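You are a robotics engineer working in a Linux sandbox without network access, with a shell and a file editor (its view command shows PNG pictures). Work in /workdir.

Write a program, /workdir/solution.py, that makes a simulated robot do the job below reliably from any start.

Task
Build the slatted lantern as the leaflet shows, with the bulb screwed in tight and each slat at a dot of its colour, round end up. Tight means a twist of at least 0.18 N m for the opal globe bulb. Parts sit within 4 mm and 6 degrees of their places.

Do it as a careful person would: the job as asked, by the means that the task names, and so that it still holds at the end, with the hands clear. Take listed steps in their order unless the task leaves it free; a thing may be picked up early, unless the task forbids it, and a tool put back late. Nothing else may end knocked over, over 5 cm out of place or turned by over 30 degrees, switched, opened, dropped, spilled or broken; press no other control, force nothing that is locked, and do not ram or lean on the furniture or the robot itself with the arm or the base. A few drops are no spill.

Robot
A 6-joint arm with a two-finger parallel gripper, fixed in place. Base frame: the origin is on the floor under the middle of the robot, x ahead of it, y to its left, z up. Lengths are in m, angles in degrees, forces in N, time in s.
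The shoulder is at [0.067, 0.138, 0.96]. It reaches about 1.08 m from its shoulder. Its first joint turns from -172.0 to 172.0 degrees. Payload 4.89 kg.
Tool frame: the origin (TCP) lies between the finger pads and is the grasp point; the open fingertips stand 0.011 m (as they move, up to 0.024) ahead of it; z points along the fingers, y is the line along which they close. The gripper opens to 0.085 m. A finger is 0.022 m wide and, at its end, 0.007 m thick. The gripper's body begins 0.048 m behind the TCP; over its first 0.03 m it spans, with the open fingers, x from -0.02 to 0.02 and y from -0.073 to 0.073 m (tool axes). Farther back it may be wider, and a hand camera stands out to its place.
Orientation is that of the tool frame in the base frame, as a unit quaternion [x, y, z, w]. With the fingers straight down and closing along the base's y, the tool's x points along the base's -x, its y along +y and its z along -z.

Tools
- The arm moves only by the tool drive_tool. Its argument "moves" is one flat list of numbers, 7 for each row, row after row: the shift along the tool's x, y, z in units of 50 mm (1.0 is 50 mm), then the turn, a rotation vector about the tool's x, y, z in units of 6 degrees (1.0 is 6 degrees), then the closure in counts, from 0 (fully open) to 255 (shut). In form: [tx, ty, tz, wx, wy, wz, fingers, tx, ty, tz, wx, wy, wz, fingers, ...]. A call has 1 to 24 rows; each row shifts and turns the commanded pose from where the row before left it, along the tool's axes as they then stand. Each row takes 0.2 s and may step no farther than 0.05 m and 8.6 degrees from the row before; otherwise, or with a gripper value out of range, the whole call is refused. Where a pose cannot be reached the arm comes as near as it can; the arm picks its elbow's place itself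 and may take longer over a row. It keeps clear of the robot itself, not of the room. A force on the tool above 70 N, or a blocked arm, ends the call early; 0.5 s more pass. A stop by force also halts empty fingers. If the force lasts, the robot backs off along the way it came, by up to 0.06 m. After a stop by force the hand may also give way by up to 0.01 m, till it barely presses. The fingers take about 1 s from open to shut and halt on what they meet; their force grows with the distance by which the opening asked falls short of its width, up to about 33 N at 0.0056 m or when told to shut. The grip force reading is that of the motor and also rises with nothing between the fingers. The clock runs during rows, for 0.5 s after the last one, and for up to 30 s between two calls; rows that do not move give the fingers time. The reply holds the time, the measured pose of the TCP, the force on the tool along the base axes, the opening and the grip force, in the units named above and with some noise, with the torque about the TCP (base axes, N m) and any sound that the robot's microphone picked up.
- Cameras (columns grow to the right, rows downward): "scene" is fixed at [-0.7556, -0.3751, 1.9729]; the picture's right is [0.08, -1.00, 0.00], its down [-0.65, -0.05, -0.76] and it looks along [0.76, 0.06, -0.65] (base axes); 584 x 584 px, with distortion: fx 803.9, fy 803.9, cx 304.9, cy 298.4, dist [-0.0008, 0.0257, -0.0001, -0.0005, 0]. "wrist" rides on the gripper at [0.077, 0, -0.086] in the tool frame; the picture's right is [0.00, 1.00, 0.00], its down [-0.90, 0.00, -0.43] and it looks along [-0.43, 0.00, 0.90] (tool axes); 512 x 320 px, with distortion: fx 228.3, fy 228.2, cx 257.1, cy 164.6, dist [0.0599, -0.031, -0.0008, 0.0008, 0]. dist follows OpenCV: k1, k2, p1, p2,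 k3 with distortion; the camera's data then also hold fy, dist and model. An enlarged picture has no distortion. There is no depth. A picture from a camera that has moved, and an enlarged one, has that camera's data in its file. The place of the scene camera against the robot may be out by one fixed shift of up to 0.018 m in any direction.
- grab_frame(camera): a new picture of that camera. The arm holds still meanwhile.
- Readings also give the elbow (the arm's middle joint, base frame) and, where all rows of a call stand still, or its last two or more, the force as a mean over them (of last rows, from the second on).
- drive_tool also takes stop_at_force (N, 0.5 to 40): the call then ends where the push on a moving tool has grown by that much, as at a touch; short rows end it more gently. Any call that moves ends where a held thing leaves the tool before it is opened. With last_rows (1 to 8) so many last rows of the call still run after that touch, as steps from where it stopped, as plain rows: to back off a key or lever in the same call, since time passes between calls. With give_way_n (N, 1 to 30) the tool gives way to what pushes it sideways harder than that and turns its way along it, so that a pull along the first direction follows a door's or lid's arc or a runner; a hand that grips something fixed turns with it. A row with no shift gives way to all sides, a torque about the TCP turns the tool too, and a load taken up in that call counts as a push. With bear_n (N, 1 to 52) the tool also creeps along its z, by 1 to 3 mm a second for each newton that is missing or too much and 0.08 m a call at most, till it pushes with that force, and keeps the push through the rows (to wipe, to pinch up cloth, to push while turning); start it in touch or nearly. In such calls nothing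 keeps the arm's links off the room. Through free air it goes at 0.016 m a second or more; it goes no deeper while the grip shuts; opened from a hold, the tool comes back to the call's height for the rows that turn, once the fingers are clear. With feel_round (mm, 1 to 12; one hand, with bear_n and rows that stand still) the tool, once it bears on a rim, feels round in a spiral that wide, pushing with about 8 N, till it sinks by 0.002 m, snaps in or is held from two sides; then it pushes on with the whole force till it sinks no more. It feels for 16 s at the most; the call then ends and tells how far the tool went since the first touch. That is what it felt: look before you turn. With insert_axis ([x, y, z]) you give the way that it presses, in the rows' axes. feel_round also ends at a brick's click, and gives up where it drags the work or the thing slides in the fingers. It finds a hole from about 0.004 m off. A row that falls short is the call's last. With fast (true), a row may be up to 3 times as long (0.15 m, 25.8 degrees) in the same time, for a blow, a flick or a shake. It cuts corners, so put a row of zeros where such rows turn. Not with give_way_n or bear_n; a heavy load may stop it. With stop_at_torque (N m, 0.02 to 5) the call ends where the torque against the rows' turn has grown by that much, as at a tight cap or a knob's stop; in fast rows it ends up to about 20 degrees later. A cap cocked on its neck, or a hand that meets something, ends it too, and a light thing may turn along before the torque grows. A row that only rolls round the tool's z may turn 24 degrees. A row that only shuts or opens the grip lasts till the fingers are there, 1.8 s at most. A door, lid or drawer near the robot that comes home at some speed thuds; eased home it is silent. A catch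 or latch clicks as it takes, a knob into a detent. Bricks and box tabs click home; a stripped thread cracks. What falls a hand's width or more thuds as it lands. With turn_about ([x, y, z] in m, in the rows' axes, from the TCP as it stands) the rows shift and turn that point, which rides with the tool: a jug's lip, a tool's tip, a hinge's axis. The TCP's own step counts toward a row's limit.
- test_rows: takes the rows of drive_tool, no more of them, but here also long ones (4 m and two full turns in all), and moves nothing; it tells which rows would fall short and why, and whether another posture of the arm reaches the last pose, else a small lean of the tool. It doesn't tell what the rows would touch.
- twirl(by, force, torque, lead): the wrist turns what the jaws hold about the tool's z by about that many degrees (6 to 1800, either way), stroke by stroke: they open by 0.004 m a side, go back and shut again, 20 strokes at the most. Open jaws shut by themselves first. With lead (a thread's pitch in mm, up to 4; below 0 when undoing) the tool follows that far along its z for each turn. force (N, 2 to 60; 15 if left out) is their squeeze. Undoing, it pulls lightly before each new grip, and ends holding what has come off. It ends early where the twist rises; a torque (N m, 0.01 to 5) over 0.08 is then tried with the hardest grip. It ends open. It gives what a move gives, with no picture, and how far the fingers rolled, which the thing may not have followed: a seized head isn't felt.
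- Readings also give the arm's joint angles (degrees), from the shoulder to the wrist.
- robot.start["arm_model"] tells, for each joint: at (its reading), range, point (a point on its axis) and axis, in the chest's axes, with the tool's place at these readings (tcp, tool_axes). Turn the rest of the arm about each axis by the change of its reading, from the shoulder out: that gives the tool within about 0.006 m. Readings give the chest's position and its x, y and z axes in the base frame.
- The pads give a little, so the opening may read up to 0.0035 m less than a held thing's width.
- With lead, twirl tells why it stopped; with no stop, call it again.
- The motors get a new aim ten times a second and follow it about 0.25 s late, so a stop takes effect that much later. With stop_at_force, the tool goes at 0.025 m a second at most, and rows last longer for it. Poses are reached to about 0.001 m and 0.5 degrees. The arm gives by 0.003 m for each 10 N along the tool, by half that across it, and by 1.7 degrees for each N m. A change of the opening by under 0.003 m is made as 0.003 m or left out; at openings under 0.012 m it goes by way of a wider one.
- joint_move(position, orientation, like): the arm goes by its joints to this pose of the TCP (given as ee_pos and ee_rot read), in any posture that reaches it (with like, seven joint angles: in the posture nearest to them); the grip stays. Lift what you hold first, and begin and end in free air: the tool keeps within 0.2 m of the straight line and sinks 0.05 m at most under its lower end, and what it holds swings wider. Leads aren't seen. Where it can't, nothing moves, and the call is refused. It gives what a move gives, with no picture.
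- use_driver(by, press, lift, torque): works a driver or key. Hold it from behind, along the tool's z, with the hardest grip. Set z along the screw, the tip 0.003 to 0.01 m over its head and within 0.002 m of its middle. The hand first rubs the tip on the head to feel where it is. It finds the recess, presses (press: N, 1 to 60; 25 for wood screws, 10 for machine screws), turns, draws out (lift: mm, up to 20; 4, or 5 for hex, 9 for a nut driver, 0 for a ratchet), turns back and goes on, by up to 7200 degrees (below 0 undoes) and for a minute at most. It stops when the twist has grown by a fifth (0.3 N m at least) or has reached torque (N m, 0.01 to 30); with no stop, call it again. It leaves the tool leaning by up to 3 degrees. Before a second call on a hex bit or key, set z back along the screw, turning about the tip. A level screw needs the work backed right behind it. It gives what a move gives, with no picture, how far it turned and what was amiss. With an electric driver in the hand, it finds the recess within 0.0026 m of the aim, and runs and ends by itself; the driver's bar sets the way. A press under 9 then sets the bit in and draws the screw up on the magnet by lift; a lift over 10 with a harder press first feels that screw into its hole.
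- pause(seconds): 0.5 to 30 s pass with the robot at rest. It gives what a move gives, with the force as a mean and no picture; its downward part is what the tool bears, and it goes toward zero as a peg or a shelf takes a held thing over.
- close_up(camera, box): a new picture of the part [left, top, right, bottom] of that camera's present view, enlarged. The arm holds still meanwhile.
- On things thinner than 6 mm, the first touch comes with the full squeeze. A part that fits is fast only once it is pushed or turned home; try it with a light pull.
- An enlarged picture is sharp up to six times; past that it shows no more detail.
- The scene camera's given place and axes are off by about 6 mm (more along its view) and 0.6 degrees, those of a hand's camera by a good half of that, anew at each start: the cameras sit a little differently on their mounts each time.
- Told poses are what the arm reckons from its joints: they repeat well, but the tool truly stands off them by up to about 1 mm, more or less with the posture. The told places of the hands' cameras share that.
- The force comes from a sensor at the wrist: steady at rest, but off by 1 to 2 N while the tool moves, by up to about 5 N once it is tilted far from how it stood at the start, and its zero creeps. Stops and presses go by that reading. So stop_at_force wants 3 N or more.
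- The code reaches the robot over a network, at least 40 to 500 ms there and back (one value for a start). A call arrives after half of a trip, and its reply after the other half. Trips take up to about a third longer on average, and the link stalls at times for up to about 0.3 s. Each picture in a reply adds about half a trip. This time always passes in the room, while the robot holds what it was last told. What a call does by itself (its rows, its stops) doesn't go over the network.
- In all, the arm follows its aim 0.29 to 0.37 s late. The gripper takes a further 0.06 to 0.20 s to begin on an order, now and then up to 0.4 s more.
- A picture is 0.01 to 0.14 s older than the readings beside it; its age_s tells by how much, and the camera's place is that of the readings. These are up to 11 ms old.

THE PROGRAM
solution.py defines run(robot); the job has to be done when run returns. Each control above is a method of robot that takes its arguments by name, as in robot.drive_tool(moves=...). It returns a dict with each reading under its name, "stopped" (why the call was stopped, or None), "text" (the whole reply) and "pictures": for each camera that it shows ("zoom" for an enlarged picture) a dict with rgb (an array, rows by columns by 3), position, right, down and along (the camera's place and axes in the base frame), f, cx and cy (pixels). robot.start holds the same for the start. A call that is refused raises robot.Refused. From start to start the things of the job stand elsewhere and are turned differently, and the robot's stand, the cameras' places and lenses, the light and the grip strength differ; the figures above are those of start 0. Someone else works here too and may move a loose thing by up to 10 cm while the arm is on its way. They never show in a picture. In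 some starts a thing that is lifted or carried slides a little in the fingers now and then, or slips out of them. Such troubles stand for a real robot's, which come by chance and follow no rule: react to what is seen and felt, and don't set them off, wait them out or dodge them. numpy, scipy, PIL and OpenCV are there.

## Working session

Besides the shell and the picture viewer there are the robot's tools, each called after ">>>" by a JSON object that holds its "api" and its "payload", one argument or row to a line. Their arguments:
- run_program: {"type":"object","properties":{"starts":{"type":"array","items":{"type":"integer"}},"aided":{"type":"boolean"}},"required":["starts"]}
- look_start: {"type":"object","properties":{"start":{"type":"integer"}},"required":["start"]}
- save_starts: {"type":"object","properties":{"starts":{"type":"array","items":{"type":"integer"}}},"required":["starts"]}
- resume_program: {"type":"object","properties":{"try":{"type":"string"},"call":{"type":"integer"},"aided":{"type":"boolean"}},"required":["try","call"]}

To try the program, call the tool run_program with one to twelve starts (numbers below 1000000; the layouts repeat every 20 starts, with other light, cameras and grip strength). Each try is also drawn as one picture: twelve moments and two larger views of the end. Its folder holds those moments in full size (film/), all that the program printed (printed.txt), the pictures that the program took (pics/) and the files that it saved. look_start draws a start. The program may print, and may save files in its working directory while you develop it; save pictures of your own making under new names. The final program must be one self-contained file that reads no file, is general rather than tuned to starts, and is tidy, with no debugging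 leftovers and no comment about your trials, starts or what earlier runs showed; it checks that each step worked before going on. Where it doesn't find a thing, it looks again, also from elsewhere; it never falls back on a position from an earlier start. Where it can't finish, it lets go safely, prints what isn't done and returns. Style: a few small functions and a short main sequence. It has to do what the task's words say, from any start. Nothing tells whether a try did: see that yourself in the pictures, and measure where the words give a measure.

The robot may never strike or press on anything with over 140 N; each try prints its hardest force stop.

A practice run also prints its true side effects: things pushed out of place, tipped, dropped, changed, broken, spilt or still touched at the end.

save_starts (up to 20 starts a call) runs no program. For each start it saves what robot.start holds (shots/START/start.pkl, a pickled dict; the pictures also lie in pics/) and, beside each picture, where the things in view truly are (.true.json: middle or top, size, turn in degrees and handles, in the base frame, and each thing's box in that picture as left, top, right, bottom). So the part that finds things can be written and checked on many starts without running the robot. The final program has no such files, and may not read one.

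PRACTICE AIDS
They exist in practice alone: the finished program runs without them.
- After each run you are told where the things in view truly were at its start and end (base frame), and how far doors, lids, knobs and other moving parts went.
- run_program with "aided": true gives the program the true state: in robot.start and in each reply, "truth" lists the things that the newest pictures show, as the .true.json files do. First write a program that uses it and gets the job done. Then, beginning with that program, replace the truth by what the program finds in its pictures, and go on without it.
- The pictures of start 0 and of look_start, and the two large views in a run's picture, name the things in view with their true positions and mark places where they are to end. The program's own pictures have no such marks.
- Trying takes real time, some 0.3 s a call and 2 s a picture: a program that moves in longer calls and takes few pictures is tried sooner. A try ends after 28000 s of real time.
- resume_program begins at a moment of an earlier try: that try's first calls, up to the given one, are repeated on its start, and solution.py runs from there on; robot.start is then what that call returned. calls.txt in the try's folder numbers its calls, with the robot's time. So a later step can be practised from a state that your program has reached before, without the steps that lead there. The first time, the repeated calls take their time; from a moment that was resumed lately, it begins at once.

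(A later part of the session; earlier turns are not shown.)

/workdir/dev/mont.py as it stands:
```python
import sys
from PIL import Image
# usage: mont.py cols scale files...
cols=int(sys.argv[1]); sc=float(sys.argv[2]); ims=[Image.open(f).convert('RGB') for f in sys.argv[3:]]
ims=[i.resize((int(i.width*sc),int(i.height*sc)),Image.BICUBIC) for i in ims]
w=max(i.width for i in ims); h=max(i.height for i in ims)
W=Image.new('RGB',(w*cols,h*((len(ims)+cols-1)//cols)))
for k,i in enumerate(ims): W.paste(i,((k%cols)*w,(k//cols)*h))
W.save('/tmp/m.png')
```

```bash
cd /workdir; cat dev/p3_find.py dev/p4_build.py dev/p9_dbg.py dev/tl.py dev/pics.py; cat /tmp/py
```

```text
# ---------------------------------------------------------------- finding the loose parts

def slat_colours(view):
    """How much each pixel looks like a red, a plain and a blue slat."""
    red, yellow, _ = np.moveaxis(view.tints(), -1, 0)
    hue = np.degrees(np.arctan2(yellow, red))
    off = np.abs((hue[..., None] - np.array([10, 68, -140]) + 180) % 360 - 180)
    strength = (np.hypot(red, yellow)[..., None] - np.array([0.3, 0.12, 0.12])) / np.array([0.25, 0.12, 0.12])
    return (np.clip((np.array([28, 28, 60]) - off) / 8, 0, 1) * np.clip(strength, 0, 1)).astype(np.float32)


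def survey(hand, foot, ahead=-0.065):
    """Pictures from along the whole board."""
    lefts = np.array([0.32, 0.18, 0.04, -0.04, -0.18, -0.32])
    views = []
    for left in lefts if (hand.place - foot.centre) @ heading(foot.facing + np.pi / 2) > 0 else -lefts:
        hand.move(foot.point(ahead, left, 0.3), turn=downward(foot.facing), rest=3)
        views.append(hand.look())
    return views


def spot_round(views, part, places, step):
    """How well the part's rim stands out at each of the places of a level grid, in all the views."""
    edge, size = int(0.06 / step), len(places)
    grid = level_grid(places.mean((0, 1)), (size - 1) * step / 2 + edge * step, step)
    total, count = 0, 0
    for view in views:
        flat = view.sample(grid, view.tints() @ np.float32(part.tint))
        seen = view.shows(places, 15)
        for spoke in heading(np.arange(16) * np.pi / 8)[:, :2]:
            (x, y), (u, v) = np.rint(np.outer(part.band, spoke) / step).astype(int) + edge
            total += seen * np.clip((flat[y:y + size, x:x + size] - flat[v:v + size, u:u + size]) / 0.2, -1, 1) / 16
        count += seen
    return cv2.GaussianBlur(total / np.maximum(count, min(2, len(views))), (0, 0), 0.0015 / step)


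def measure_round(hand, part, near, slack=0.03):
    """A close look at a round part: the middle of its rim and the rim's radius, or None if it is not there."""
    view = hand.look(near, np.clip(0.55 * np.linalg.norm(near - hand.place - hand.turn.apply(LENS)) / (part.radius + slack), 1, 6))
    places = level_grid(near, slack, 0.001)
    score = spot_round([view], part, places, 0.001)
    centre = places.reshape(-1, 3)[score.argmax()]
    normal = view.place - centre if part is BULB else UP
    centre, radius, misfit = fit_circle(view, centre, part.radius, 0.004, normal, view.tints() @ np.float32(part.tint))
    dbg("round", part.name, score.max(), view.on_level(centre, near[2]) * 1e3, radius * 1e3, misfit * 1e3)
    if score.max() > 0.5 and misfit < 0.0005 and abs(radius / part.radius - 1) < 0.1:
        return view.on_level(centre, near[2])


def spot_slats(views, foot):
    """Likely tops of standing slats as (colour, top), the likeliest first."""
    grid = level_grid(foot.point(height=SLAT_L), 0.42, 0.002)
    total, count = 0, 0
    for view in views:
        colours = slat_colours(view)
        wide = cv2.dilate(colours, np.ones((3, 3)))
        seen = view.shows(grid, 8)[..., None]
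        below = np.mean([view.sample(grid - depth * UP, wide) for depth in (0.003, 0.012, 0.024)], axis=0)
        total += seen * np.log(0.15 + below * (1 - 0.8 * view.sample(grid + 0.01 * UP, colours)))
        count += seen
    apart = np.linalg.norm((grid - foot.centre)[..., :2], axis=-1, keepdims=True) > 0.07
    score = cv2.GaussianBlur(np.exp(total / np.maximum(count, 1)) * (count >= 3) * apart, (0, 0), 1.0)
    peaks = np.argwhere((score > 0.6) & (score == ndimage.maximum_filter(score, (15, 15, 1))))
    return [(COLOURS[kind], grid[row, column]) for row, column, kind in sorted(peaks, key=lambda p: -score[tuple(p)])]


def slat_outline(top, yaw, grow):
    """Points along the upper edges and the round end of a standing slat, for each outward shift in grow."""
    radius = SLAT_W / 2 + grow[:, None]
    arc, drop = np.linspace(0, np.pi, 15), np.linspace(0.05, 0.004, 12)
    across = radius * np.r_[np.ones(12), np.cos(arc), -np.ones(12)]
    up = radius * np.r_[np.zeros(12), np.sin(arc), np.zeros(12)] - np.r_[drop, np.zeros(15), drop[::-1]] - SLAT_W / 2
    return top + across[..., None] * heading(yaw) + up[..., None] * UP


def measure_slat(hand, foot, colour, top):
    """Fits the outline of a standing slat seen from both sides: its top and yaw, or None if it is not there."""
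    views = []
    for left in (0.06, -0.06):
        hand.go(top + 0.05 * UP + left * heading(foot.facing + np.pi / 2), turn=downward(foot.facing), rest=3)
        views.append(hand.look(top - 0.02 * UP, 3.5))
    maps = [slat_colours(view)[..., COLOURS.index(colour)].copy() for view in views]

    def contrast(p, band):
        points = slat_outline(top + p[:3] / 1e3, foot.facing + p[3] / 20, SLAT_T / 2 + band * np.linspace(-1, 1, 6))
        values = np.mean([view.sample(points, image) for view, image in zip(views, maps)], axis=(0, 2))
        return values[3:].mean() - values[:3].mean()

    p = min((np.array([x, y, 0.0, 0.0]) for x in range(-8, 9, 2) for y in range(-8, 9, 2)), key=lambda p: contrast(p, 0.004))
    for band in (0.0025, 0.001):
        p = minimize(contrast, p, (band,), "Nelder-Mead", options=dict(initial_simplex=p + 500 * band * np.eye(5, 4))).x
    dbg("slat", colour, top * 1e3 + p[:3], np.degrees(foot.facing + p[3] / 20), 0.0, -contrast(p, 0.002))
    if -contrast(p, 0.002) > 0.6 and abs(p[2]) < 6:
        return top + p[:3] / 1e3, foot.facing + p[3] / 20


def see_tip(hand, reach):
    """The middle of the held slat's lower end in the camera's axes, if that end lies at this reach."""
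    ahead, aside = hand.turn.apply(np.eye(3)[:2])
    corner = hand.place + hand.turn.apply([SLAT_W / 2, 0, reach])
    view = hand.look(corner, 6)
    along, across = np.arange(-0.027, 0.027, 0.0002), np.arange(-0.007, 0.007, 0.0001)
    colour = np.linalg.norm(view.sample(corner + along[:, None, None] * ahead + across[:, None] * aside, view.tints())[..., :2], axis=-1)
    strip = ndimage.uniform_filter(colour, (3, 10))
    strip = strip - np.maximum(np.roll(strip, 24, 1), np.roll(strip, -24, 1))
    column = np.clip(strip, 0, 0.3).sum(0).argmax()
    strength = strip[:, max(column - 4, 0):column + 5].max(1)
    end = np.cumsum(strength - np.median(strength[:15]) / 2).argmax()
    if np.median(strength[:15]) < 0.15 or not 15 < end < len(along) - 5:
        raise Trouble("the slat's lower end is not to be seen")
    profile = colour[end - 15:end - 4].mean(0) * (np.abs(across - across[column]) < 0.0025)
    weight = np.clip(profile / profile.max() - 0.35, 0, 0.3)
    dbg("tip", along[end] * 1e3, weight @ across / weight.sum() * 1e3, np.median(strength[:15]))
    return (corner + (along[end] - SLAT_W / 2) * ahead + weight @ across / weight.sum() * aside - view.place) @ view.axes


def look_inside(hand, foot):
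    """Brings the camera right over the lantern."""
    turn = downward(foot.facing, 0.25)
    hand.travel(foot.point(height=0.31) - turn.apply(LENS), turn, foot.board + 0.2)


def standing_slots(hand, foot):
    """Tells for each slot whether a slat of its dot's colour stands in it."""
    look_inside(hand, foot)
    view = hand.look(foot.point(height=SLAT_L), 1.6)
    colours = slat_colours(view)
    shares = []
    for slot, colour in enumerate(foot.colours):
        heights = np.linspace(0.11, 0.13, 5) + DECK - SLOT_DEPTH
        face = (foot.slot(slot) + (heights[:, None, None] - DECK) * UP
                + np.linspace(-0.005, 0.005, 5)[:, None] * heading(foot.angle_of(slot) + np.pi / 2))
        shares.append(view.sample(face, colours)[..., COLOURS.index(colour)].mean())
    dbg("standing", np.array(shares))
    return np.array(shares) > 0.6


# ---------------------------------------------------------------- bulb, tube and lid

def pick_round(hand, foot, part):
    """Finds a round part, grips it and lifts it."""
    hand.opening = OPEN
    places = level_grid(foot.point(height=part.ready), 0.45, 0.0015)
    score = spot_round(survey(hand, foot), part, places, 0.0015)
    rim = places.reshape(-1, 3)[(score * (np.linalg.norm((places - foot.centre)[..., :2], axis=-1) > 0.09)).argmax()]
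    hand.travel(rim + 0.07 * UP, downward(foot.facing), foot.board + 0.22)
    rim = measure_round(hand, part, rim)
    if rim is None:
        raise Trouble(f"the {part.name} is not where it was seen")
    hand.opening = min(part.width + 0.025, OPEN)
    hand.go(hand.aim * UP + rim * (1 - UP))
    if hand.feel(rim + part.grip * UP, 5, step=0.005):
        raise Trouble(f"the fingers met something on the way to the {part.name}")
    if abs(hand.grip(part.squeeze) - part.width) > 0.003:
        raise Trouble(f"the {part.name} is not between the fingers")
    dbg("gripped", hand=hand, name=part.name)
    hand.go(hand.aim + 0.04 * UP, step=0.01, rest=0)


def set_round(hand, foot, part, short=0.0):
    """Carries the held part over the foot and lowers it till it rests."""
    seat = foot.point(height=part.fitted + part.grip + short)
    hand.travel(seat + 0.04 * UP, downward(foot.facing), foot.board + 0.27 + 0.03 * (part is TUBE) - 0.03 * (part is BULB))
    dbg("hover", hand=hand, name=part.name)
    hand.look(hand.place - part.grip * UP, 1.8)
    touched = hand.feel(seat - 0.005 * UP, 10 if part is BULB else 5) or hand.force[2] > 3
    dbg("set", touched, (hand.place - seat) * 1e3, hand=hand, name=part.name)
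    if not touched or abs(hand.place[2] - seat[2]) > 0.004:
        raise Trouble(f"the {part.name} did not go into its seat")


def fit_bulb(hand, foot):
    pick_round(hand, foot, BULB)
    set_round(hand, foot, BULB, THREAD_DEPTH)
    for _ in range(3):
        reading = hand.robot.twirl(by=900, force=15, torque=BULB_TWIST, lead=THREAD_PITCH)
        hand.take_reading(reading, "twirled")
        dbg("twirl", reading["fingers rolled"], hand.place * 1e3)
        if "torque asked" in (reading["stopped"] or ""):
            break
    hand.opening = 0.06
    hand.grip(0.06)
    hand.go(hand.at_height(foot.board + 0.16), turn=None)
    hand.go(foot.point(height=0.16), turn=downward(foot.facing))
    measure_round(hand, BULB, foot.point(height=BULB.fitted), 0.01)
    look_inside(hand, foot)
    adjust(hand, foot, [sight_dots(hand, foot, 2.4, 0.01)], False)
    dbg("foot", foot.centre * 1e3, np.degrees(foot.angle))


def fit_loose(hand, foot, part):
    pick_round(hand, foot, part)
    set_round(hand, foot, part)
    hand.grip(min(part.width + 0.025, OPEN))
    hand.go(hand.aim + 0.07 * UP, rest=3)
    measure_round(hand, part, foot.point(height=part.fitted), 0.01)


# ---------------------------------------------------------------- slats

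def pick_slat(hand, foot, colour, spotted):
    """Takes the likeliest slat of this colour off the list and draws it out of its holder."""
    hand.opening = 0.0135
    tops = [k for k, (seen, _) in enumerate(spotted) if seen == colour]
    if not tops:
        spotted[:] = spot_slats(survey(hand, foot), foot)
        raise Trouble(f"no {colour} slat is known")
    found = measure_slat(hand, foot, colour, spotted.pop(tops[0])[1])
    if found is None:
        raise Trouble(f"the {colour} slat is not where it was seen")
    top, yaw = found
    hold = top * (1 - UP) + (foot.board + SLAT_L + SLAT_HOLD) * UP
    hand.go(top + 0.032 * UP, turn=downward(yaw))
    if hand.feel(hold, 5, step=0.005):
        raise Trouble("the fingers met something on the way to the slat")
    if not 0.001 < hand.grip(0.0) < 0.003:
        raise Trouble("the slat is not between the fingers")
    dbg("gripped", hand=hand, name="slat")
    hand.go(hand.aim + 0.03 * UP, step=0.01, rest=0)
    dbg("lifted", hand=hand, name="slat")
    return SLAT_L + SLAT_HOLD


def aim_tip(hand, foot, slot, tip):
    """Steers the slat's lower end over the slot, going by the slot's own dot."""
    outward = heading(foot.angle_of(slot))
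    steps = np.array([[x, y, 0] for x in range(-12, 13) for y in range(-12, 13)]) / 1e3
    for _ in range(4):
        view = hand.look(foot.slot(slot, DOT_RING), 6)
        dot, radius, misfit = fit_circle(view, foot.slot(slot, DOT_RING), DOT_R, 0.0022)
        left = (dot - (DOT_RING - SLOT_RING) * outward - view.place - view.axes @ tip) * (1 - UP)
        dbg("aim", (dot - foot.slot(slot, DOT_RING))[:2] * 1e3, radius * 1e3, misfit * 1e3, left @ outward * 1e3, np.cross(outward, left)[2] * 1e3)
        if misfit > 0.0002 or abs(radius - DOT_R) > 0.0004:
            raise Trouble("the slot's dot is not to be seen")
        if abs(left @ outward) < 0.0006 and np.linalg.norm(left) < 0.0009:
            return
        rest = left - steps
        hand.go(hand.aim + steps[(np.linalg.norm(rest, axis=1) + np.abs(rest @ outward)).argmin()], rest=4)


def insert_slat(hand, foot, slot, reach):
    """Brings the held slat in from outside the ring and lowers it into the slot."""
    turn = downward(nearest_turn(foot.angle_of(slot) + np.pi / 2, foot.facing, np.pi))
    hand.travel(foot.slot(slot, 0.09) + (reach + 0.018) * UP, turn, foot.board + SLAT_L + reach + 0.015)
    for _ in range(4):
        tip = see_tip(hand, reach)
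        dbg("held", hand=hand, name="slat")
        hand.go(foot.slot(slot) + (reach + 0.018) * UP, foot.slot(slot) + (reach + 0.005) * UP, step=0.015, rest=4)
        aim_tip(hand, foot, slot, tip)
        touched = hand.feel(hand.at_height(foot.centre[2] + reach - 0.014), 8)
        depth = foot.centre[2] + reach - hand.place[2]
        dbg("inserted", touched, depth * 1e3, hand.force, hand=hand, name="slat")
        if depth > 0.008:
            hand.grip(0.0085)
            hand.go(hand.at_height(foot.board + 0.2), step=0.02, rest=0)
            return
        reach -= depth
        hand.go(hand.at_height(foot.centre[2] + reach + 0.018), foot.slot(slot, 0.09) + (reach + 0.018) * UP, step=0.015, turn=turn, rest=4)
    raise Trouble("the slat does not go into its slot")


def fit_slats(hand, foot):
    spotted = spot_slats(survey(hand, foot), foot)
    for colour in COLOURS:
        for slot in [k for k in range(12) if foot.colours[k] == colour]:
            dbg("SLOT", slot, colour)
            try:
                insert_slat(hand, foot, slot, pick_slat(hand, foot, colour, spotted))
            except Trouble as t:
                dbg("LOST", t, hand=hand, name="slat")
                hand.grip(0.012)
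                hand.go(hand.at_height(foot.board + 0.22))
            if not standing_slots(hand, foot)[slot]:
                dbg("NOT STANDING")


def run(robot):
    hand = Hand(robot)
    try:
        foot = find_foot(hand)
        dbg("foot", foot.centre * 1e3, np.degrees(foot.angle), np.degrees(foot.facing), hand.mount[:3] * 1e3, np.degrees(hand.mount[3:]))
        fit_bulb(hand, foot)
        fit_loose(hand, foot, TUBE)
        fit_slats(hand, foot)
        fit_loose(hand, foot, LID)
    except Trouble as trouble:
        print("not done:", trouble)
        dbg("end", hand=hand, name="")
        hand.look()


import pickle
_LOG, _OUT, _N = [], [], [0]
def _fmt(x):
    if isinstance(x, np.ndarray): return '[' + ' '.join(f'{v:.2f}' for v in x.ravel()) + ']'
    if isinstance(x, (float, np.floating)): return f'{x:.2f}'
    return str(x)
def dbg(*a, hand=None, name=None):
    s = f'#{len(_LOG)} ' + ' '.join(map(_fmt, a))
    if hand is not None:
        s += f' | w {hand.width * 1e3:.1f} p {_fmt(hand.place * 1e3)}'
        if 'truth' in hand.robot.raw.start or hand.robot.aided:
            r = hand.robot.grab_frame(camera='wrist')
            T = [t for t in r.get('truth', []) if name in t['name'] and 'centre' in t]
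            if T:
                t = min(T, key=lambda t: np.linalg.norm(t['centre'] - hand.place - hand.turn.apply([0, 0, 0.05])))
                s += f" TRUE {t['name']} inhand {_fmt(hand.turn.inv().apply(t['centre'] - hand.place) * 1e3)} tilt {t.get('tilt')} yaw {t.get('yaw')}"
    _OUT.append(s)
class _Rec:
    def __init__(s, r): s.raw = r; s.start = r.start; s.Refused = r.Refused; s.aided = 'truth' in r.start
    def __getattr__(s, n):
        def call(**k):
            r = getattr(s.raw, n)(**k)
            q = dict(r)
            q['pictures'] = {c: dict(p, rgb=cv2.imencode('.png', p['rgb'])[1]) for c, p in r.get('pictures', {}).items()}
            _LOG.append((n, k, q))
            if r.get('stopped'): _OUT.append(f'#{len(_LOG)} STOP {r["stopped"][:50]}')
            for key in r:
                if 'sound' in key or 'heard' in key: _OUT.append(f'#{len(_LOG)} {key} {r[key]}')
            return r
        return call
_run = run
_print = print
def print(*a):
    _print(*a); _OUT.append(f'#{len(_LOG)} PRINT ' + ' '.join(map(str, a)))
def run(robot):
    try:
        _run(_Rec(robot))
    finally:
        pickle.dump((robot.start, _LOG), open('log.pkl', 'wb'))
        open('dbg.txt', 'w').write('\n'.join(_OUT) + '\n')
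import sys,pickle,json,time,glob
sys.path.insert(0,'/workdir/dev')
import numpy as np
np.set_printoptions(precision=2,suppress=True,linewidth=200)
def load(*parts):
    g={}
    exec(''.join(open(f'/workdir/dev/{p}.py').read() for p in parts),g); return g
U=np.array([1,-1,0])/2**.5; V=np.array([1,1,0])/2**.5
SL={'red':[(40,172),(-40,-130),(-40,130),(40,-172)],'plain':[(-40,-172),(-40,-214),(40,-214),(-40,172)],'blue':[(40,130),(40,214),(40,-130),(-40,214)]}
import cv2
def log(run):
    st,L=pickle.load(open(glob.glob(f'/workdir/runs/{run}*/log.pkl')[0],'rb'))
    for n,k,r in L:
        for p in r['pictures'].values(): p['rgb']=cv2.imdecode(p['rgb'],1)
    return st,L
def pic(L,i):
    """picture of call number i (1-based)"""
    return next(iter(L[i-1][2]['pictures'].values()))
def show(ims,cols=3,sc=1):
    from PIL import Image
    import os
    fs=[]
    for k,im in enumerate(ims):
        Image.fromarray(np.clip(im,0,255).astype(np.uint8)).save(f'/tmp/_{k}.png'); fs.append(f'/tmp/_{k}.png')
    os.system(f'python /workdir/dev/mont.py {cols} {sc} '+' '.join(fs))
def sub(f,a,b,n=1):
    s=open(f'/workdir/dev/{f}.py').read(); assert a in s,(f,a); open(f'/workdir/dev/{f}.py','w').write(s.replace(a,b) if n==0 else s.replace(a,b,n))
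import re
def setup(run,g):
    st,L=log(run); txt=open(glob.glob(f'/workdir/runs/{run}*/dbg.txt')[0]).read()
    n=[float(x) for x in re.findall(r'-?\d+\.\d+',[l for l in txt.split('\n') if ' foot [' in l][0])]
    foot=g['Foot'](np.array(n[:3])/1e3,np.radians(n[3])); foot.facing=np.radians(n[4]); mount=np.r_[np.array(n[5:8])/1e3,np.radians(n[8:11])]
    i=[k for k,(m,a,r) in enumerate(L) if m=='grab_frame' and a['camera']=='wrist'][0]+1
    grey=np.median(g['View'](pic(L,i)).tints()[:200],(0,1))
    return L,txt,foot,lambda j:g['View'](pic(L,j),mount,grey)
from tl import *
# usage: pics.py run cols scale calls...
st,L=log(sys.argv[1]); ims=[]; got=[]
for a in sys.argv[4:]:
    lo,hi=(a.split('-')+[a])[:2] if '-' in a else (a,a)
    for i in range(int(lo),min(int(hi),len(L))+1):
        if L[i-1][2]['pictures'] and L[i-1][0] in('grab_frame','close_up'):
            im=pic(L,i)['rgb'].copy(); cv2.putText(im,str(i),(4,18),0,.6,(0,255,0),2); ims.append(im); got.append(i)
show(ims,int(sys.argv[2]),float(sys.argv[3])); print(got)
#!/bin/bash
PYTHONPATH=$PYTHONPATH:/workdir/dev exec python "$@"
```

```bash
cd /workdir; for s in 1 4 10 13 15; do echo "== $s"; grep -E "LOST|STOP.*left|heard|lifted|held|inserted|NOT|PRINT" runs/018_start$s/dbg.txt | cut -c1-190 | sed 's/TRUE //; s/ p \[[^]]*\]//' ; done | head -230
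```

```text
== 1
#101 lifted | w 2.0 red slat inhand [-0.90 0.06 65.50] tilt 0 yaw -44.0
#105 held | w 2.0 red slat inhand [-0.17 0.03 68.40] tilt 0 yaw -43.0
#109 inserted False 14.40 [0.20 0.40 0.10] | w 2.0 red slat inhand [0.19 0.30 68.20] tilt 0 yaw -43.0
#123 lifted | w 2.0 red slat inhand [0.28 -0.43 81.80] tilt 0 yaw -45.0
#125 STOP stopped in row 6: the held thing left the tool; th
#125 LOST the hand did not arrive (stopped in row 6: the held thing left the tool; the commanded pose is now the measured one) | w 0.0 red slat inhand [0.63 0.
#130 NOT STANDING
#139 lifted | w 2.0 red slat inhand [-0.05 0.83 65.70] tilt 0 yaw -45.0
#143 held | w 2.0 red slat inhand [0.04 0.55 66.60] tilt 0 yaw -43.0
#149 inserted False 14.00 [0.00 0.40 0.30] | w 2.0 red slat inhand [0.81 0.64 66.60] tilt 0 yaw -43.0
#163 lifted | w 2.0 red slat inhand [0.41 0.40 66.30] tilt 0 yaw -45.0
#167 held | w 2.0 red slat inhand [0.58 -0.41 66.00] tilt 0 yaw -133.0
#173 inserted False 14.60 [0.10 0.10 0.20] | w 2.0 red slat inhand [0.28 0.01 66.00] tilt 0 yaw -133.0
#187 lifted | w 2.0 plain slat inhand [0.18 0.15 65.00] tilt 0 yaw -44.0
#191 held | w 2.0 plain slat inhand [0.46 0.14 65.10] tilt 0 yaw -14.0
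#197 inserted False 14.90 [0.20 0.20 0.40] | w 2.0 plain slat inhand [0.16 0.62 64.70] tilt 0 yaw -14.0
#211 lifted | w 2.0 plain slat inhand [-0.41 0.51 65.80] tilt 0 yaw -45.0
#215 held | w 2.0 plain slat inhand [0.10 0.49 64.60] tilt 0 yaw -104.0
#219 inserted False 14.90 [0.10 0.40 0.30] | w 2.0 plain slat inhand [0.13 -0.23 65.70] tilt 0 yaw -104.0
#233 lifted | w 2.0 plain slat inhand [1.11 -0.04 65.50] tilt 0 yaw -44.0
#237 held | w 2.0 plain slat inhand [0.23 -0.02 66.10] tilt 0 yaw -13.0
#243 inserted False 14.20 [0.50 -0.10 -0.10] | w 2.0 plain slat inhand [0.86 0.78 65.40] tilt 0 yaw -13.0
#257 lifted | w 2.0 plain slat inhand [1.04 0.59 65.20] tilt 0 yaw -44.0
#261 held | w 2.0 plain slat inhand [1.04 0.14 65.00] tilt 0 yaw -103.0
#265 inserted False 14.40 [-0.10 -0.20 0.50] | w 2.0 plain slat inhand [1.19 -0.51 65.20] tilt 0 yaw -103.0
#279 lifted | w 2.0 blue slat inhand [0.05 0.83 64.80] tilt 0 yaw -45.0
#283 held | w 2.0 blue slat inhand [-0.05 -0.54 65.30] tilt 0 yaw -74.0
#289 inserted False 14.20 [0.90 -0.40 -0.20] | w 2.0 blue slat inhand [0.13 0.55 65.40] tilt 0 yaw -74.0
#303 lifted | w 2.0 blue slat inhand [0.47 0.02 65.60] tilt 0 yaw -45.0
#307 held | w 2.0 blue slat inhand [-0.40 0.58 65.90] tilt 0 yaw 17.0
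#313 inserted False 14.70 [0.80 0.20 0.70] | w 2.0 blue slat inhand [0.16 0.20 65.90] tilt 0 yaw 17.0
#327 lifted | w 2.0 blue slat inhand [-0.18 0.47 64.70] tilt 0 yaw -45.0
#331 held | w 2.0 blue slat inhand [-0.74 0.01 65.60] tilt 0 yaw -73.0
#337 inserted False 14.00 [0.50 -0.80 1.10] | w 2.0 blue slat inhand [-0.43 -0.17 65.60] tilt 0 yaw -73.0
#351 lifted | w 2.0 blue slat inhand [0.19 0.59 66.10] tilt 0 yaw -45.0
#355 held | w 2.0 blue slat inhand [-0.03 0.91 66.60] tilt 0 yaw 17.0
#361 inserted False 14.10 [0.30 -0.10 0.80] | w 2.0 blue slat inhand [0.07 0.49 66.50] tilt 0 yaw 17.0
== 4
#101 lifted | w 2.0 red slat inhand [0.44 0.38 64.10] tilt 0 yaw -45.0
#105 held | w 2.0 red slat inhand [0.75 0.31 64.70] tilt 0 yaw -44.0
#111 inserted False 14.83 [-0.60 -0.70 0.00] | w 2.0 red slat inhand [-0.10 0.30 64.80] tilt 0 yaw -44.0
#125 lifted | w 2.0 red slat inhand [1.06 -0.51 64.40] tilt 0 yaw -46.0
#129 held | w 2.0 red slat inhand [0.86 -0.29 64.10] tilt 0 yaw -133.0
#133 inserted False 14.83 [-0.70 -0.80 0.40] | w 2.0 red slat inhand [1.01 -0.57 64.80] tilt 0 yaw -133.0
#147 lifted | w 2.0 red slat inhand [0.38 -0.29 65.00] tilt 0 yaw -45.0
#151 held | w 2.0 red slat inhand [1.02 0.84 64.40] tilt 0 yaw -44.0
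#155 inserted False 14.83 [-0.50 -0.80 -0.10] | w 2.0 red slat inhand [0.69 0.06 64.80] tilt 0 yaw -44.0
#169 lifted | w 2.0 red slat inhand [0.05 0.16 64.20] tilt 0 yaw -45.0
#173 held | w 2.0 red slat inhand [-0.12 -0.95 64.80] tilt 0 yaw -134.0
#179 inserted False 14.53 [-0.80 -1.00 0.40] | w 2.0 red slat inhand [-0.41 -0.53 65.10] tilt 0 yaw -134.0
#193 lifted | w 2.0 plain slat inhand [-0.64 0.63 63.50] tilt 0 yaw -44.0
#197 held | w 2.0 plain slat inhand [-0.85 -0.15 63.70] tilt 0 yaw -14.0
#203 inserted False 14.83 [0.60 -0.90 0.50] | w 2.0 plain slat inhand [-0.67 0.35 63.81] tilt 0 yaw -14.0
#217 lifted | w 2.0 plain slat inhand [-0.28 -0.03 64.10] tilt 0 yaw -45.0
#221 held | w 2.0 plain slat inhand [-0.31 -0.29 64.60] tilt 0 yaw -104.0
#227 inserted False 14.63 [-0.50 -0.60 -0.10] | w 2.0 plain slat inhand [-0.00 -0.26 64.00] tilt 0 yaw -104.0
#241 lifted | w 2.0 plain slat inhand [-0.38 0.26 64.50] tilt 0 yaw -45.0
#245 held | w 2.0 plain slat inhand [-0.72 0.30 65.10] tilt 0 yaw -14.0
#251 inserted False 14.93 [-0.60 -0.20 -0.20] | w 2.0 plain slat inhand [-0.24 1.00 64.70] tilt 0 yaw -14.0
#265 lifted | w 2.0 plain slat inhand [0.59 -0.02 63.70] tilt 0 yaw -45.0
#269 held | w 2.0 plain slat inhand [0.44 -0.81 64.00] tilt 0 yaw -104.0
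#275 inserted False 14.83 [-1.10 -1.30 0.40] | w 2.0 plain slat inhand [0.24 -0.76 63.80] tilt 1 yaw -104.0
#289 lifted | w 2.0 blue slat inhand [0.19 0.40 64.30] tilt 0 yaw -45.0
#293 held | w 2.0 blue slat inhand [0.28 0.19 64.50] tilt 0 yaw -74.0
#297 inserted False 14.23 [-0.60 -0.30 0.10] | w 2.0 blue slat inhand [0.42 0.44 64.40] tilt 0 yaw -74.0
#311 lifted | w 2.0 blue slat inhand [0.00 -0.40 63.90] tilt 0 yaw -45.0
#315 held | w 2.0 blue slat inhand [-1.02 0.89 63.70] tilt 0 yaw 16.0
#321 inserted False 14.63 [-0.60 -0.40 0.70] | w 2.0 blue slat inhand [-1.01 0.47 64.00] tilt 0 yaw 16.0
#335 lifted | w 2.0 blue slat inhand [-0.19 0.21 63.40] tilt 0 yaw -45.0
#339 held | w 2.0 blue slat inhand [-0.41 0.69 64.10] tilt 0 yaw -74.0
#343 inserted False 14.53 [-0.90 -0.90 0.10] | w 2.0 blue slat inhand [0.13 -0.09 64.10] tilt 0 yaw -74.0
#357 lifted | w 2.0 blue slat inhand [0.17 -0.31 64.10] tilt 0 yaw -45.0
#361 held | w 2.0 blue slat inhand [-0.46 0.93 64.40] tilt 0 yaw 16.0
#367 inserted False 14.13 [-0.90 -0.20 0.60] | w 2.0 blue slat inhand [-0.64 0.75 64.50] tilt 0 yaw 16.0
== 10
#101 lifted | w 2.0 red slat inhand [-1.53 0.34 64.80] tilt 0 yaw -45.0
#105 held | w 2.0 red slat inhand [-1.13 -0.13 64.30] tilt 0 yaw -44.0
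#111 inserted False 14.66 [0.40 0.30 0.10] | w 2.0 red slat inhand [-1.20 0.56 64.70] tilt 0 yaw -44.0
#125 lifted | w 2.0 red slat inhand [-0.43 0.02 65.10] tilt 0 yaw -45.0
#129 held | w 2.0 red slat inhand [-0.99 -0.17 65.00] tilt 0 yaw -133.0
#135 inserted False 14.66 [0.20 0.20 -0.10] | w 2.0 red slat inhand [-0.63 -0.37 64.70] tilt 0 yaw -133.0
#149 lifted | w 2.0 red slat inhand [-2.17 0.02 63.70] tilt 0 yaw -45.0
#153 held | w 2.0 red slat inhand [-1.38 0.55 64.10] tilt 0 yaw -44.0
#159 inserted False 15.06 [0.10 -0.20 -0.60] | w 2.0 red slat inhand [-1.52 0.27 64.30] tilt 0 yaw -44.0
#173 lifted | w 2.0 red slat inhand [-1.24 -0.12 64.30] tilt 0 yaw -45.0
#177 held | w 2.0 red slat inhand [-0.51 -0.03 66.40] tilt 0 yaw -134.0
#183 inserted False 13.86 [0.00 0.40 0.40] | w 2.0 red slat inhand [-0.86 -0.25 66.50] tilt 0 yaw -134.0
#197 lifted | w 2.0 plain slat inhand [-1.70 -0.31 64.89] tilt 0 yaw -45.0
#201 held | w 2.0 plain slat inhand [-1.88 0.86 66.20] tilt 0 yaw -14.0
#209 inserted False 14.76 [0.70 0.70 0.50] | w 2.0 plain slat inhand [-1.34 0.90 66.60] tilt 0 yaw -14.0
#223 lifted | w 2.0 plain slat inhand [-1.58 0.48 63.40] tilt 0 yaw -44.0
#227 held | w 2.0 plain slat inhand [-0.55 0.29 64.00] tilt 0 yaw -103.0
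#233 inserted False 14.26 [-0.10 -0.80 0.50] | w 2.0 plain slat inhand [-0.92 0.20 64.10] tilt 0 yaw -103.0
#247 lifted | w 2.0 plain slat inhand [-1.63 0.04 63.49] tilt 0 yaw -45.0
#251 held | w 2.0 plain slat inhand [-1.89 0.64 63.80] tilt 0 yaw -14.0
#259 inserted False 14.96 [1.00 -0.20 -0.40] | w 2.0 plain slat inhand [-2.08 0.63 63.40] tilt 0 yaw -14.0
#273 lifted | w 2.0 plain slat inhand [0.02 0.62 63.90] tilt 0 yaw -45.0
#277 held | w 2.0 plain slat inhand [0.96 0.59 64.00] tilt 0 yaw -103.0
#281 inserted False 14.06 [0.40 0.30 0.30] | w 2.0 plain slat inhand [0.39 -0.09 64.30] tilt 0 yaw -103.0
#295 lifted | w 2.0 blue slat inhand [-0.57 0.56 64.40] tilt 0 yaw -45.0
#299 held | w 2.0 blue slat inhand [-0.57 0.17 64.20] tilt 0 yaw -73.0
#303 inserted False 14.46 [0.10 0.70 -0.20] | w 2.0 blue slat inhand [-0.74 0.01 64.90] tilt 0 yaw -73.0
#317 lifted | w 2.0 blue slat inhand [-0.97 0.23 64.10] tilt 0 yaw -45.0
#321 held | w 2.0 blue slat inhand [-0.91 0.11 64.50] tilt 0 yaw 16.0
#327 inserted False 14.46 [0.60 -0.20 0.00] | w 2.0 blue slat inhand [-1.29 0.31 63.91] tilt 0 yaw 16.0
#341 lifted | w 2.0 blue slat inhand [-0.45 0.19 63.90] tilt 0 yaw -45.0
#343 STOP stopped in row 5: the held thing left the tool; th
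#343 LOST the hand did not arrive (stopped in row 5: the held thing left the tool; the commanded pose is now the measured one) | w 0.0 blue slat inhand [-1.41
#348 NOT STANDING
#357 lifted | w 2.0 blue slat inhand [-0.89 0.04 65.00] tilt 0 yaw -45.0
#361 held | w 2.0 blue slat inhand [-1.05 0.26 64.70] tilt 0 yaw 16.0
#367 inserted False 13.36 [0.30 0.10 -0.30] | w 2.0 blue slat inhand [-0.97 0.70 65.00] tilt 0 yaw 16.0
== 13
#101 lifted | w 2.0 red slat inhand [-0.32 -1.11 64.30] tilt 0 yaw -44.0
#105 held | w 2.0 red slat inhand [-0.62 -1.17 64.20] tilt 0 yaw -44.0
#111 inserted False 14.69 [0.30 -0.60 -0.20] | w 2.0 red slat inhand [-0.99 -1.34 64.80] tilt 0 yaw -44.0
#125 lifted | w 2.0 red slat inhand [-1.75 -0.97 64.30] tilt 0 yaw -45.0
#129 held | w 2.0 red slat inhand [-1.82 0.14 64.50] tilt 0 yaw -133.0
#135 inserted False 15.49 [-0.30 0.00 -0.40] | w 2.0 red slat inhand [-2.46 0.19 65.00] tilt 0 yaw -133.0
#149 lifted | w 2.0 red slat inhand [-1.51 -1.17 83.10] tilt 0 yaw -44.0
#153 held | w 2.0 red slat inhand [-1.76 -1.65 83.80] tilt 1 yaw -44.0
#160 inserted False 12.39 [-2.00 -1.60 16.70] | w 2.0 red slat inhand [-0.48 -1.62 54.13] tilt 2 yaw -44.0
#175 lifted | w 2.0 red slat inhand [-1.32 -0.81 64.29] tilt 0 yaw -45.0
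#177 STOP stopped in row 10: the held thing left the tool; t
#177 heard thud
#177 LOST the hand did not arrive (stopped in row 10: the held thing left the tool; the commanded pose is now the measured one) | w 0.0 blue slat inhand [38.7
#182 NOT STANDING
#191 lifted | w 2.0 plain slat inhand [0.67 -0.57 65.30] tilt 0 yaw -44.0
#195 held | w 2.0 plain slat inhand [0.80 -0.50 65.40] tilt 0 yaw -14.0
#199 inserted False 13.89 [-0.30 0.00 -0.10] | w 2.0 plain slat inhand [1.34 -0.43 64.60] tilt 0 yaw -14.0
#213 lifted | w 2.0 plain slat inhand [1.04 -1.19 94.30] tilt 0 yaw -44.0
#217 LOST the slat's lower end is not to be seen | w 2.0 plain slat inhand [-0.23 -2.38 94.59] tilt 2 yaw -103.0
#222 NOT STANDING
#231 lifted | w 2.0 plain slat inhand [-0.06 -0.61 64.50] tilt 0 yaw -44.0
#235 held | w 2.0 plain slat inhand [0.70 -0.70 64.20] tilt 0 yaw -14.0
#239 inserted False 14.19 [0.10 0.50 -0.40] | w 2.0 plain slat inhand [0.87 -0.84 64.30] tilt 0 yaw -14.0
#253 lifted | w 2.0 plain slat inhand [-0.67 -1.14 64.20] tilt 0 yaw -43.0
#257 held | w 2.0 plain slat inhand [-0.14 -0.07 63.80] tilt 0 yaw -104.0
#261 inserted False 14.49 [0.20 0.10 0.00] | w 2.0 plain slat inhand [-1.11 -0.22 64.00] tilt 0 yaw -104.0
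#275 lifted | w 2.0 blue slat inhand [0.06 -1.42 64.80] tilt 0 yaw -45.0
#279 held | w 2.0 blue slat inhand [-0.70 -0.69 64.81] tilt 0 yaw -74.0
#285 inserted False 14.49 [0.10 0.00 -0.30] | w 2.0 blue slat inhand [-0.35 -0.48 64.00] tilt 0 yaw -74.0
#299 lifted | w 2.0 blue slat inhand [-0.17 -0.40 64.50] tilt 0 yaw -45.0
#303 held | w 2.0 blue slat inhand [0.43 -1.21 64.80] tilt 0 yaw 16.0
#307 inserted False 13.89 [0.50 -0.10 -0.40] | w 2.0 blue slat inhand [0.85 -0.06 64.60] tilt 0 yaw 16.0
#321 lifted | w 2.0 blue slat inhand [-0.83 -1.18 64.50] tilt 0 yaw -44.0
#325 held | w 2.0 blue slat inhand [-1.02 -0.76 65.11] tilt 0 yaw -74.0
#328 LOST the slot's dot is not to be seen | w 2.0 blue slat inhand [-0.47 -1.23 64.41] tilt 0 yaw -74.0
#342 lifted | w 2.0 blue slat inhand [-0.25 -0.94 64.10] tilt 0 yaw -45.0
#346 held | w 2.0 blue slat inhand [0.14 0.02 64.20] tilt 0 yaw 16.0
#350 inserted False 14.29 [0.00 -0.50 -0.30] | w 2.0 blue slat inhand [0.15 -0.39 64.20] tilt 0 yaw 16.0
== 15
#101 lifted | w 2.0 red slat inhand [-0.97 -0.28 64.00] tilt 0 yaw -45.0
#105 held | w 2.0 red slat inhand [-0.87 0.02 64.70] tilt 0 yaw -43.0
#109 inserted False 13.81 [-0.20 0.30 0.40] | w 2.0 red slat inhand [-1.01 0.02 64.20] tilt 0 yaw -43.0
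#123 lifted | w 2.0 red slat inhand [-1.95 0.40 63.60] tilt 0 yaw -45.0
#127 held | w 2.0 red slat inhand [-1.18 -0.15 64.10] tilt 0 yaw -133.0
#133 inserted False 14.81 [0.30 -0.30 0.60] | w 2.0 red slat inhand [-1.32 0.13 63.20] tilt 0 yaw -133.0
#147 lifted | w 2.0 red slat inhand [-1.61 -0.13 65.50] tilt 0 yaw -45.0
#151 held | w 2.0 red slat inhand [-1.32 -0.20 64.60] tilt 0 yaw -43.0
#157 inserted False 13.91 [0.10 -0.40 0.10] | w 2.0 red slat inhand [-0.95 0.17 65.10] tilt 0 yaw -43.0
#171 lifted | w 2.0 red slat inhand [-0.17 -0.19 63.10] tilt 0 yaw -45.0
#175 held | w 2.0 red slat inhand [-0.59 0.22 64.80] tilt 0 yaw -133.0
#181 inserted False 14.71 [-0.30 -0.10 0.60] | w 2.0 red slat inhand [-0.52 0.01 65.30] tilt 0 yaw -133.0
#195 lifted | w 2.0 plain slat inhand [-1.13 -0.41 64.00] tilt 0 yaw -44.0
#199 held | w 2.0 plain slat inhand [-0.46 -0.89 64.00] tilt 0 yaw -13.0
#203 inserted False 13.51 [0.40 0.10 0.30] | w 2.0 plain slat inhand [-1.10 -0.12 64.50] tilt 0 yaw -13.0
#217 lifted | w 2.0 plain slat inhand [-0.36 -0.59 63.10] tilt 0 yaw -45.0
#221 held | w 2.0 plain slat inhand [-1.07 0.17 63.30] tilt 0 yaw -103.0
#227 inserted False 14.41 [0.30 0.30 -0.20] | w 2.0 plain slat inhand [-0.46 0.13 63.60] tilt 0 yaw -103.0
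#241 lifted | w 2.0 plain slat inhand [-1.32 -0.27 63.50] tilt 0 yaw -44.0
#245 held | w 2.0 plain slat inhand [-0.83 0.10 64.20] tilt 0 yaw -13.0
#251 inserted False 15.01 [1.70 0.20 0.30] | w 2.0 plain slat inhand [-1.08 -0.34 64.00] tilt 0 yaw -13.0
#265 lifted | w 2.0 plain slat inhand [-0.26 -0.15 64.50] tilt 0 yaw -45.0
#269 held | w 2.0 plain slat inhand [-0.55 -0.24 65.00] tilt 0 yaw -103.0
#273 inserted False 14.11 [0.30 0.30 0.20] | w 2.0 plain slat inhand [-0.78 0.10 64.90] tilt 0 yaw -103.0
#287 lifted | w 2.0 blue slat inhand [-0.75 -0.73 85.30] tilt 0 yaw -45.0
#289 STOP stopped in row 7: the held thing left the tool; th
#289 heard thud
#289 LOST the hand did not arrive (stopped in row 7: the held thing left the tool; the commanded pose is now the measured one) | w 0.0 plain slat inhand [-20.
#294 NOT STANDING
#303 lifted | w 2.0 blue slat inhand [-1.37 -0.26 63.80] tilt 0 yaw -45.0
#307 held | w 2.0 blue slat inhand [-1.49 0.44 64.40] tilt 0 yaw 16.0
#313 inserted False 14.21 [0.00 0.20 -0.20] | w 2.0 blue slat inhand [-1.39 -0.99 63.80] tilt 0 yaw 16.0
#327 lifted | w 2.0 blue slat inhand [-0.94 -0.12 64.20] tilt 0 yaw -45.0
#331 held | w 2.0 blue slat inhand [-1.51 -0.53 64.40] tilt 0 yaw -73.0
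#337 inserted False 14.61 [0.90 0.10 -0.10] | w 2.0 blue slat inhand [-1.66 -0.05 64.40] tilt 0 yaw -73.0
#351 lifted | w 2.0 blue slat inhand [-0.75 0.26 64.10] tilt 0 yaw -45.0
#355 held | w 2.0 blue slat inhand [-0.67 -0.11 64.20] tilt 0 yaw 17.0
#361 inserted False 14.01 [-0.20 0.10 -0.40] | w 2.0 blue slat inhand [-0.78 -0.01 65.00] tilt 0 yaw 17.0
```

```bash
cd /workdir; ls runs/018_start13 runs/018_start13/film; for d in runs/017_* runs/016_*; do echo "== $d $(grep -c gripped $d/dbg.txt)"; grep -E "LOST|STOP.*left|heard|PRINT" $d/dbg.txt | cut -c1-120; grep -E "lifted|held" $d/dbg.txt | grep -v LOST | grep -v STOP | sed -E 's/.*inhand \[[^ ]+ [^ ]+ ([0-9]+).*/\1/' | tr '\n' ' '; echo; done
```

```text
runs/018_start13:
calls.txt
dbg.txt
film
film.png
log.pkl
pics
printed.txt
solution.py

runs/018_start13/film:
00_0s.png
01_19s.png
02_43s.png
03_71s.png
04_145s.png
05_184s.png
06_220s.png
07_275s.png
08_343s.png
09_427s.png
10_530s.png
11_642s.png
== runs/017_start1 5
#152 STOP stopped in row 5: the held thing left the tool; th
#152 PRINT not done: the hand did not arrive (stopped in row 5: the held thing left the tool; the commanded pose is now 
84 85 84 #152 PRINT not done: the hand did not arrive (stopped in row 5: the held thing left the tool; the commanded pose is now the measured one) 
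== runs/017_start10 9
#237 STOP stopped in row 4: the held thing left the tool; th
#237 PRINT not done: the hand did not arrive (stopped in row 4: the held thing left the tool; the commanded pose is now 
83 84 83 83 84 83 #237 PRINT not done: the hand did not arrive (stopped in row 4: the held thing left the tool; the commanded pose is now the measured one) 
== runs/017_start11 1
#45 PRINT not done: the bulb did not go into its seat

== runs/017_start12 15
82 83 83 85 82 83 83 83 84 83 83 86 
== runs/017_start13 10
#262 STOP stopped in row 4: the held thing left the tool; th
#262 PRINT not done: the hand did not arrive (stopped in row 4: the held thing left the tool; the commanded pose is now 
82 83 82 83 83 83 83 #262 PRINT not done: the hand did not arrive (stopped in row 4: the held thing left the tool; the commanded pose is now the measured one) 
== runs/017_start15 8
#219 STOP stopped in row 9: the held thing left the tool; th
#219 heard thud
#219 PRINT not done: the hand did not arrive (stopped in row 9: the held thing left the tool; the commanded pose is now 
82 83 83 83 82 #219 PRINT not done: the hand did not arrive (stopped in row 9: the held thing left the tool; the commanded pose is now the measured one) 
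== runs/017_start4 6
#171 STOP stopped in row 13: the held thing left the tool; t
#171 heard thud
#171 PRINT not done: the hand did not arrive (stopped in row 13: the held thing left the tool; the commanded pose is now
84 83 85 #171 PRINT not done: the hand did not arrive (stopped in row 13: the held thing left the tool; the commanded pose is now the measured one) 
== runs/017_start7 5
#173 PRINT not done: no red slat is known
83 84 83 
== runs/017_start8 15
84 83 84 84 84 84 84 84 84 84 84 84 
== runs/017_start9 4
#150 PRINT not done: no red slat is known
82 82 
== runs/016_start0 15
82 83 83 83 82 83 82 82 82 83 83 83 
== runs/016_start1 1
#43 PRINT not done: the bulb did not go into its seat

== runs/016_start2 15
82 92 82 82 82 83 83 83 82 82 83 83 
== runs/016_start4 1
#43 PRINT not done: the bulb did not go into its seat

== runs/016_start5 15
91 91 82 82 83 82 82 82 83 83 83 83 82 
== runs/016_start6 15
#395 PRINT not done: the lid did not go into its seat
83 83 82 82 83 83 83 83 83 83 83 84 
```

View /workdir/start0/pics/000_scene.png

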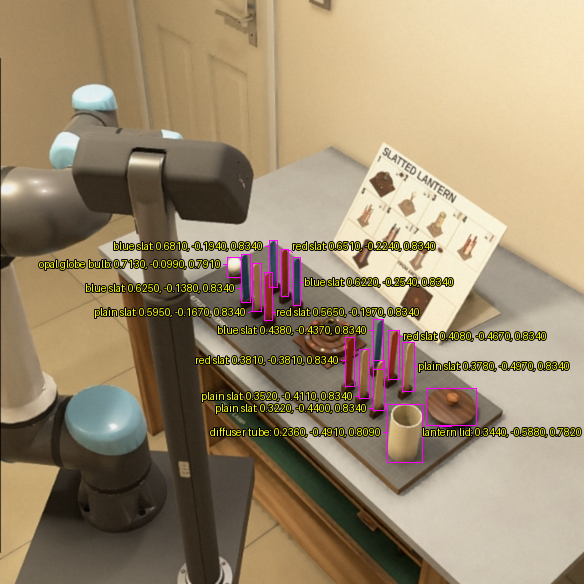

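View /workdir/runs/018_start13/film.png

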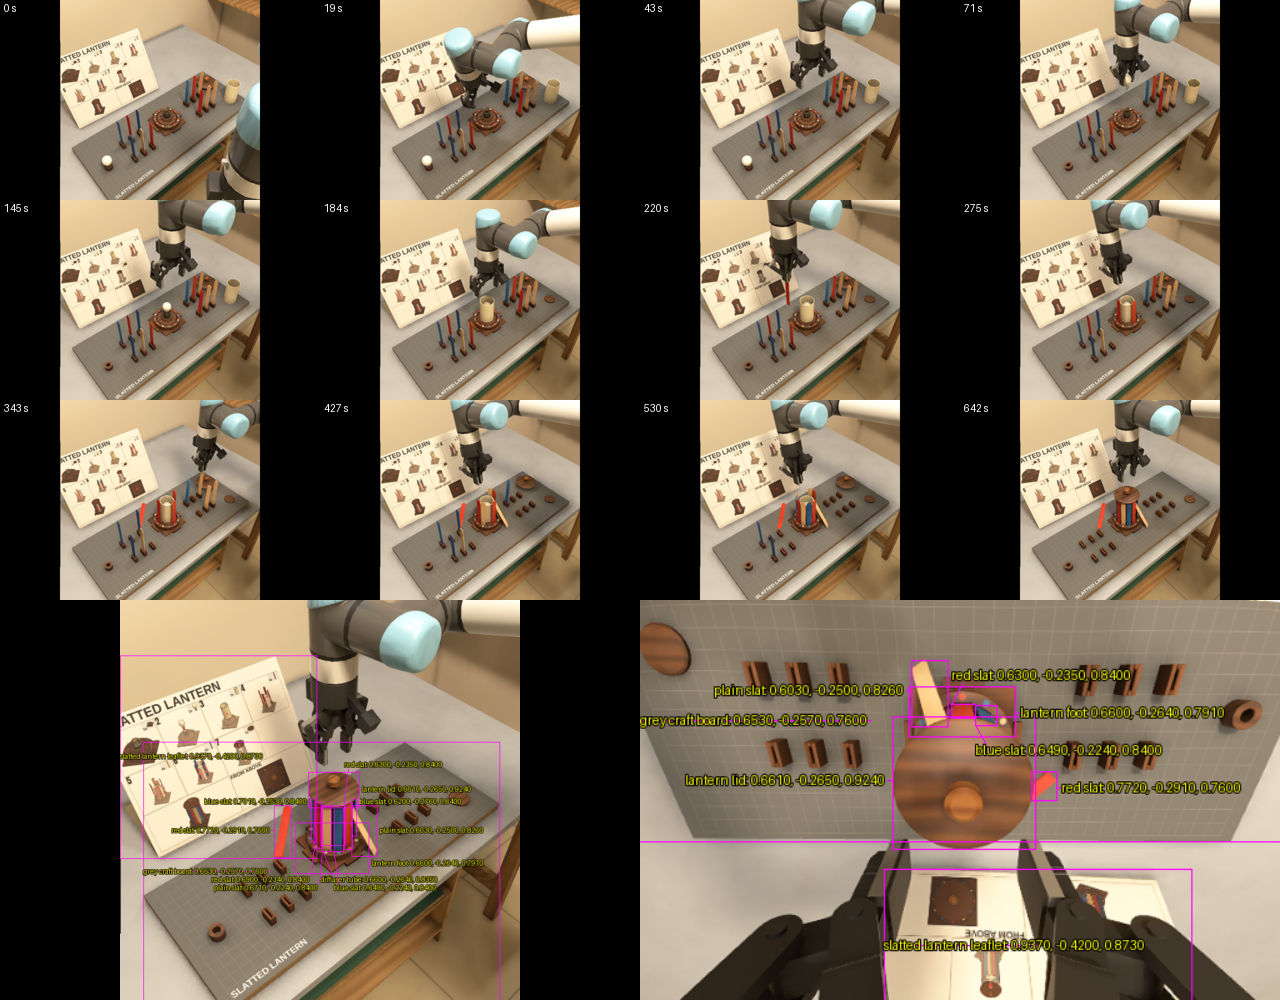

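```bash
cd /workdir; cat runs/018_start13/printed.txt | head -20; sed -n 1,400p runs/018_start13/dbg.txt | sed -n '/#1[4-8][0-9] /p' | cut -c1-220; sed -n '/#21[0-9] /p;/#32[0-9] /p' runs/018_start13/dbg.txt | cut -c1-220
```

```text
#140 standing [0.00 1.00 0.00 0.00 1.00 0.00 0.00 0.00 0.00 0.00 0.00 0.00]
#140 SLOT 7 red
#144 slat red [550.31 -395.76 909.12] -44.59 0.00 0.85
#147 gripped | w 2.0 p [550.10 -395.40 898.40] TRUE red slat inhand [-0.71 -0.35 64.40] tilt 0 yaw -44.0
#149 lifted | w 2.0 p [550.20 -395.30 928.10] TRUE red slat inhand [-1.51 -1.17 83.10] tilt 0 yaw -44.0
#153 tip 2.40 -0.21 0.96
#153 held | w 2.0 p [599.10 -328.50 943.80] TRUE red slat inhand [-1.76 -1.65 83.80] tilt 1 yaw -44.0
#157 aim [-0.04 0.36] 3.52 0.03 -1.73 0.66
#159 aim [-0.13 0.43] 3.51 0.02 -0.58 0.52
#160 inserted False 12.39 [-2.00 -1.60 16.70] | w 2.0 p [634.10 -293.70 914.10] TRUE red slat inhand [-0.48 -1.62 54.13] tilt 2 yaw -44.0
#166 standing [0.00 1.00 0.00 0.00 1.00 0.00 0.00 1.00 0.00 0.00 0.00 0.00]
#166 SLOT 10 red
#170 slat red [793.10 -152.09 911.05] -44.71 0.00 0.87
#173 gripped | w 2.0 p [792.80 -151.80 898.10] TRUE red slat inhand [-1.37 -0.97 64.09] tilt 0 yaw -45.0
#175 lifted | w 2.0 p [792.60 -151.90 928.30] TRUE red slat inhand [-1.32 -0.81 64.29] tilt 0 yaw -45.0
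#177 STOP stopped in row 10: the held thing left the tool; t
#177 heard thud
#177 LOST the hand did not arrive (stopped in row 10: the held thing left the tool; the commanded pose is now the measured one) | w 0.0 p [764.70 -225.40 1062.40] TRUE blue slat inhand [38.73 3.13 229.04] tilt 0 yaw -45.
#182 standing [0.00 1.00 0.00 0.00 1.00 0.00 0.00 1.00 0.00 0.00 0.00 0.00]
#182 NOT STANDING
#182 SLOT 2 plain
#186 slat plain [520.80 -425.94 906.98] -43.65 0.00 0.83
#189 gripped | w 2.0 p [521.30 -426.20 899.00] TRUE plain slat inhand [0.96 -0.70 65.00] tilt 0 yaw -44.0
#211 gripped | w 2.0 p [464.80 -370.10 898.90] TRUE plain slat inhand [1.36 -1.18 64.90] tilt 0 yaw -44.0
#213 lifted | w 2.0 p [464.40 -369.80 928.30] TRUE plain slat inhand [1.04 -1.19 94.30] tilt 0 yaw -44.0
#217 LOST the slat's lower end is not to be seen | w 2.0 p [573.10 -242.30 944.60] TRUE plain slat inhand [-0.23 -2.38 94.59] tilt 2 yaw -103.0
#321 lifted | w 2.0 p [822.40 -122.50 928.50] TRUE blue slat inhand [-0.83 -1.18 64.50] tilt 0 yaw -44.0
#325 tip -0.80 0.41 0.55
#325 held | w 2.0 p [573.60 -288.60 945.10] TRUE blue slat inhand [-1.02 -0.76 65.11] tilt 0 yaw -74.0
#328 aim [0.96 1.84] 3.17 0.64 -2.32 -2.92
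#328 LOST the slot's dot is not to be seen | w 2.0 p [620.20 -276.00 931.40] TRUE blue slat inhand [-0.47 -1.23 64.41] tilt 0 yaw -74.0
```

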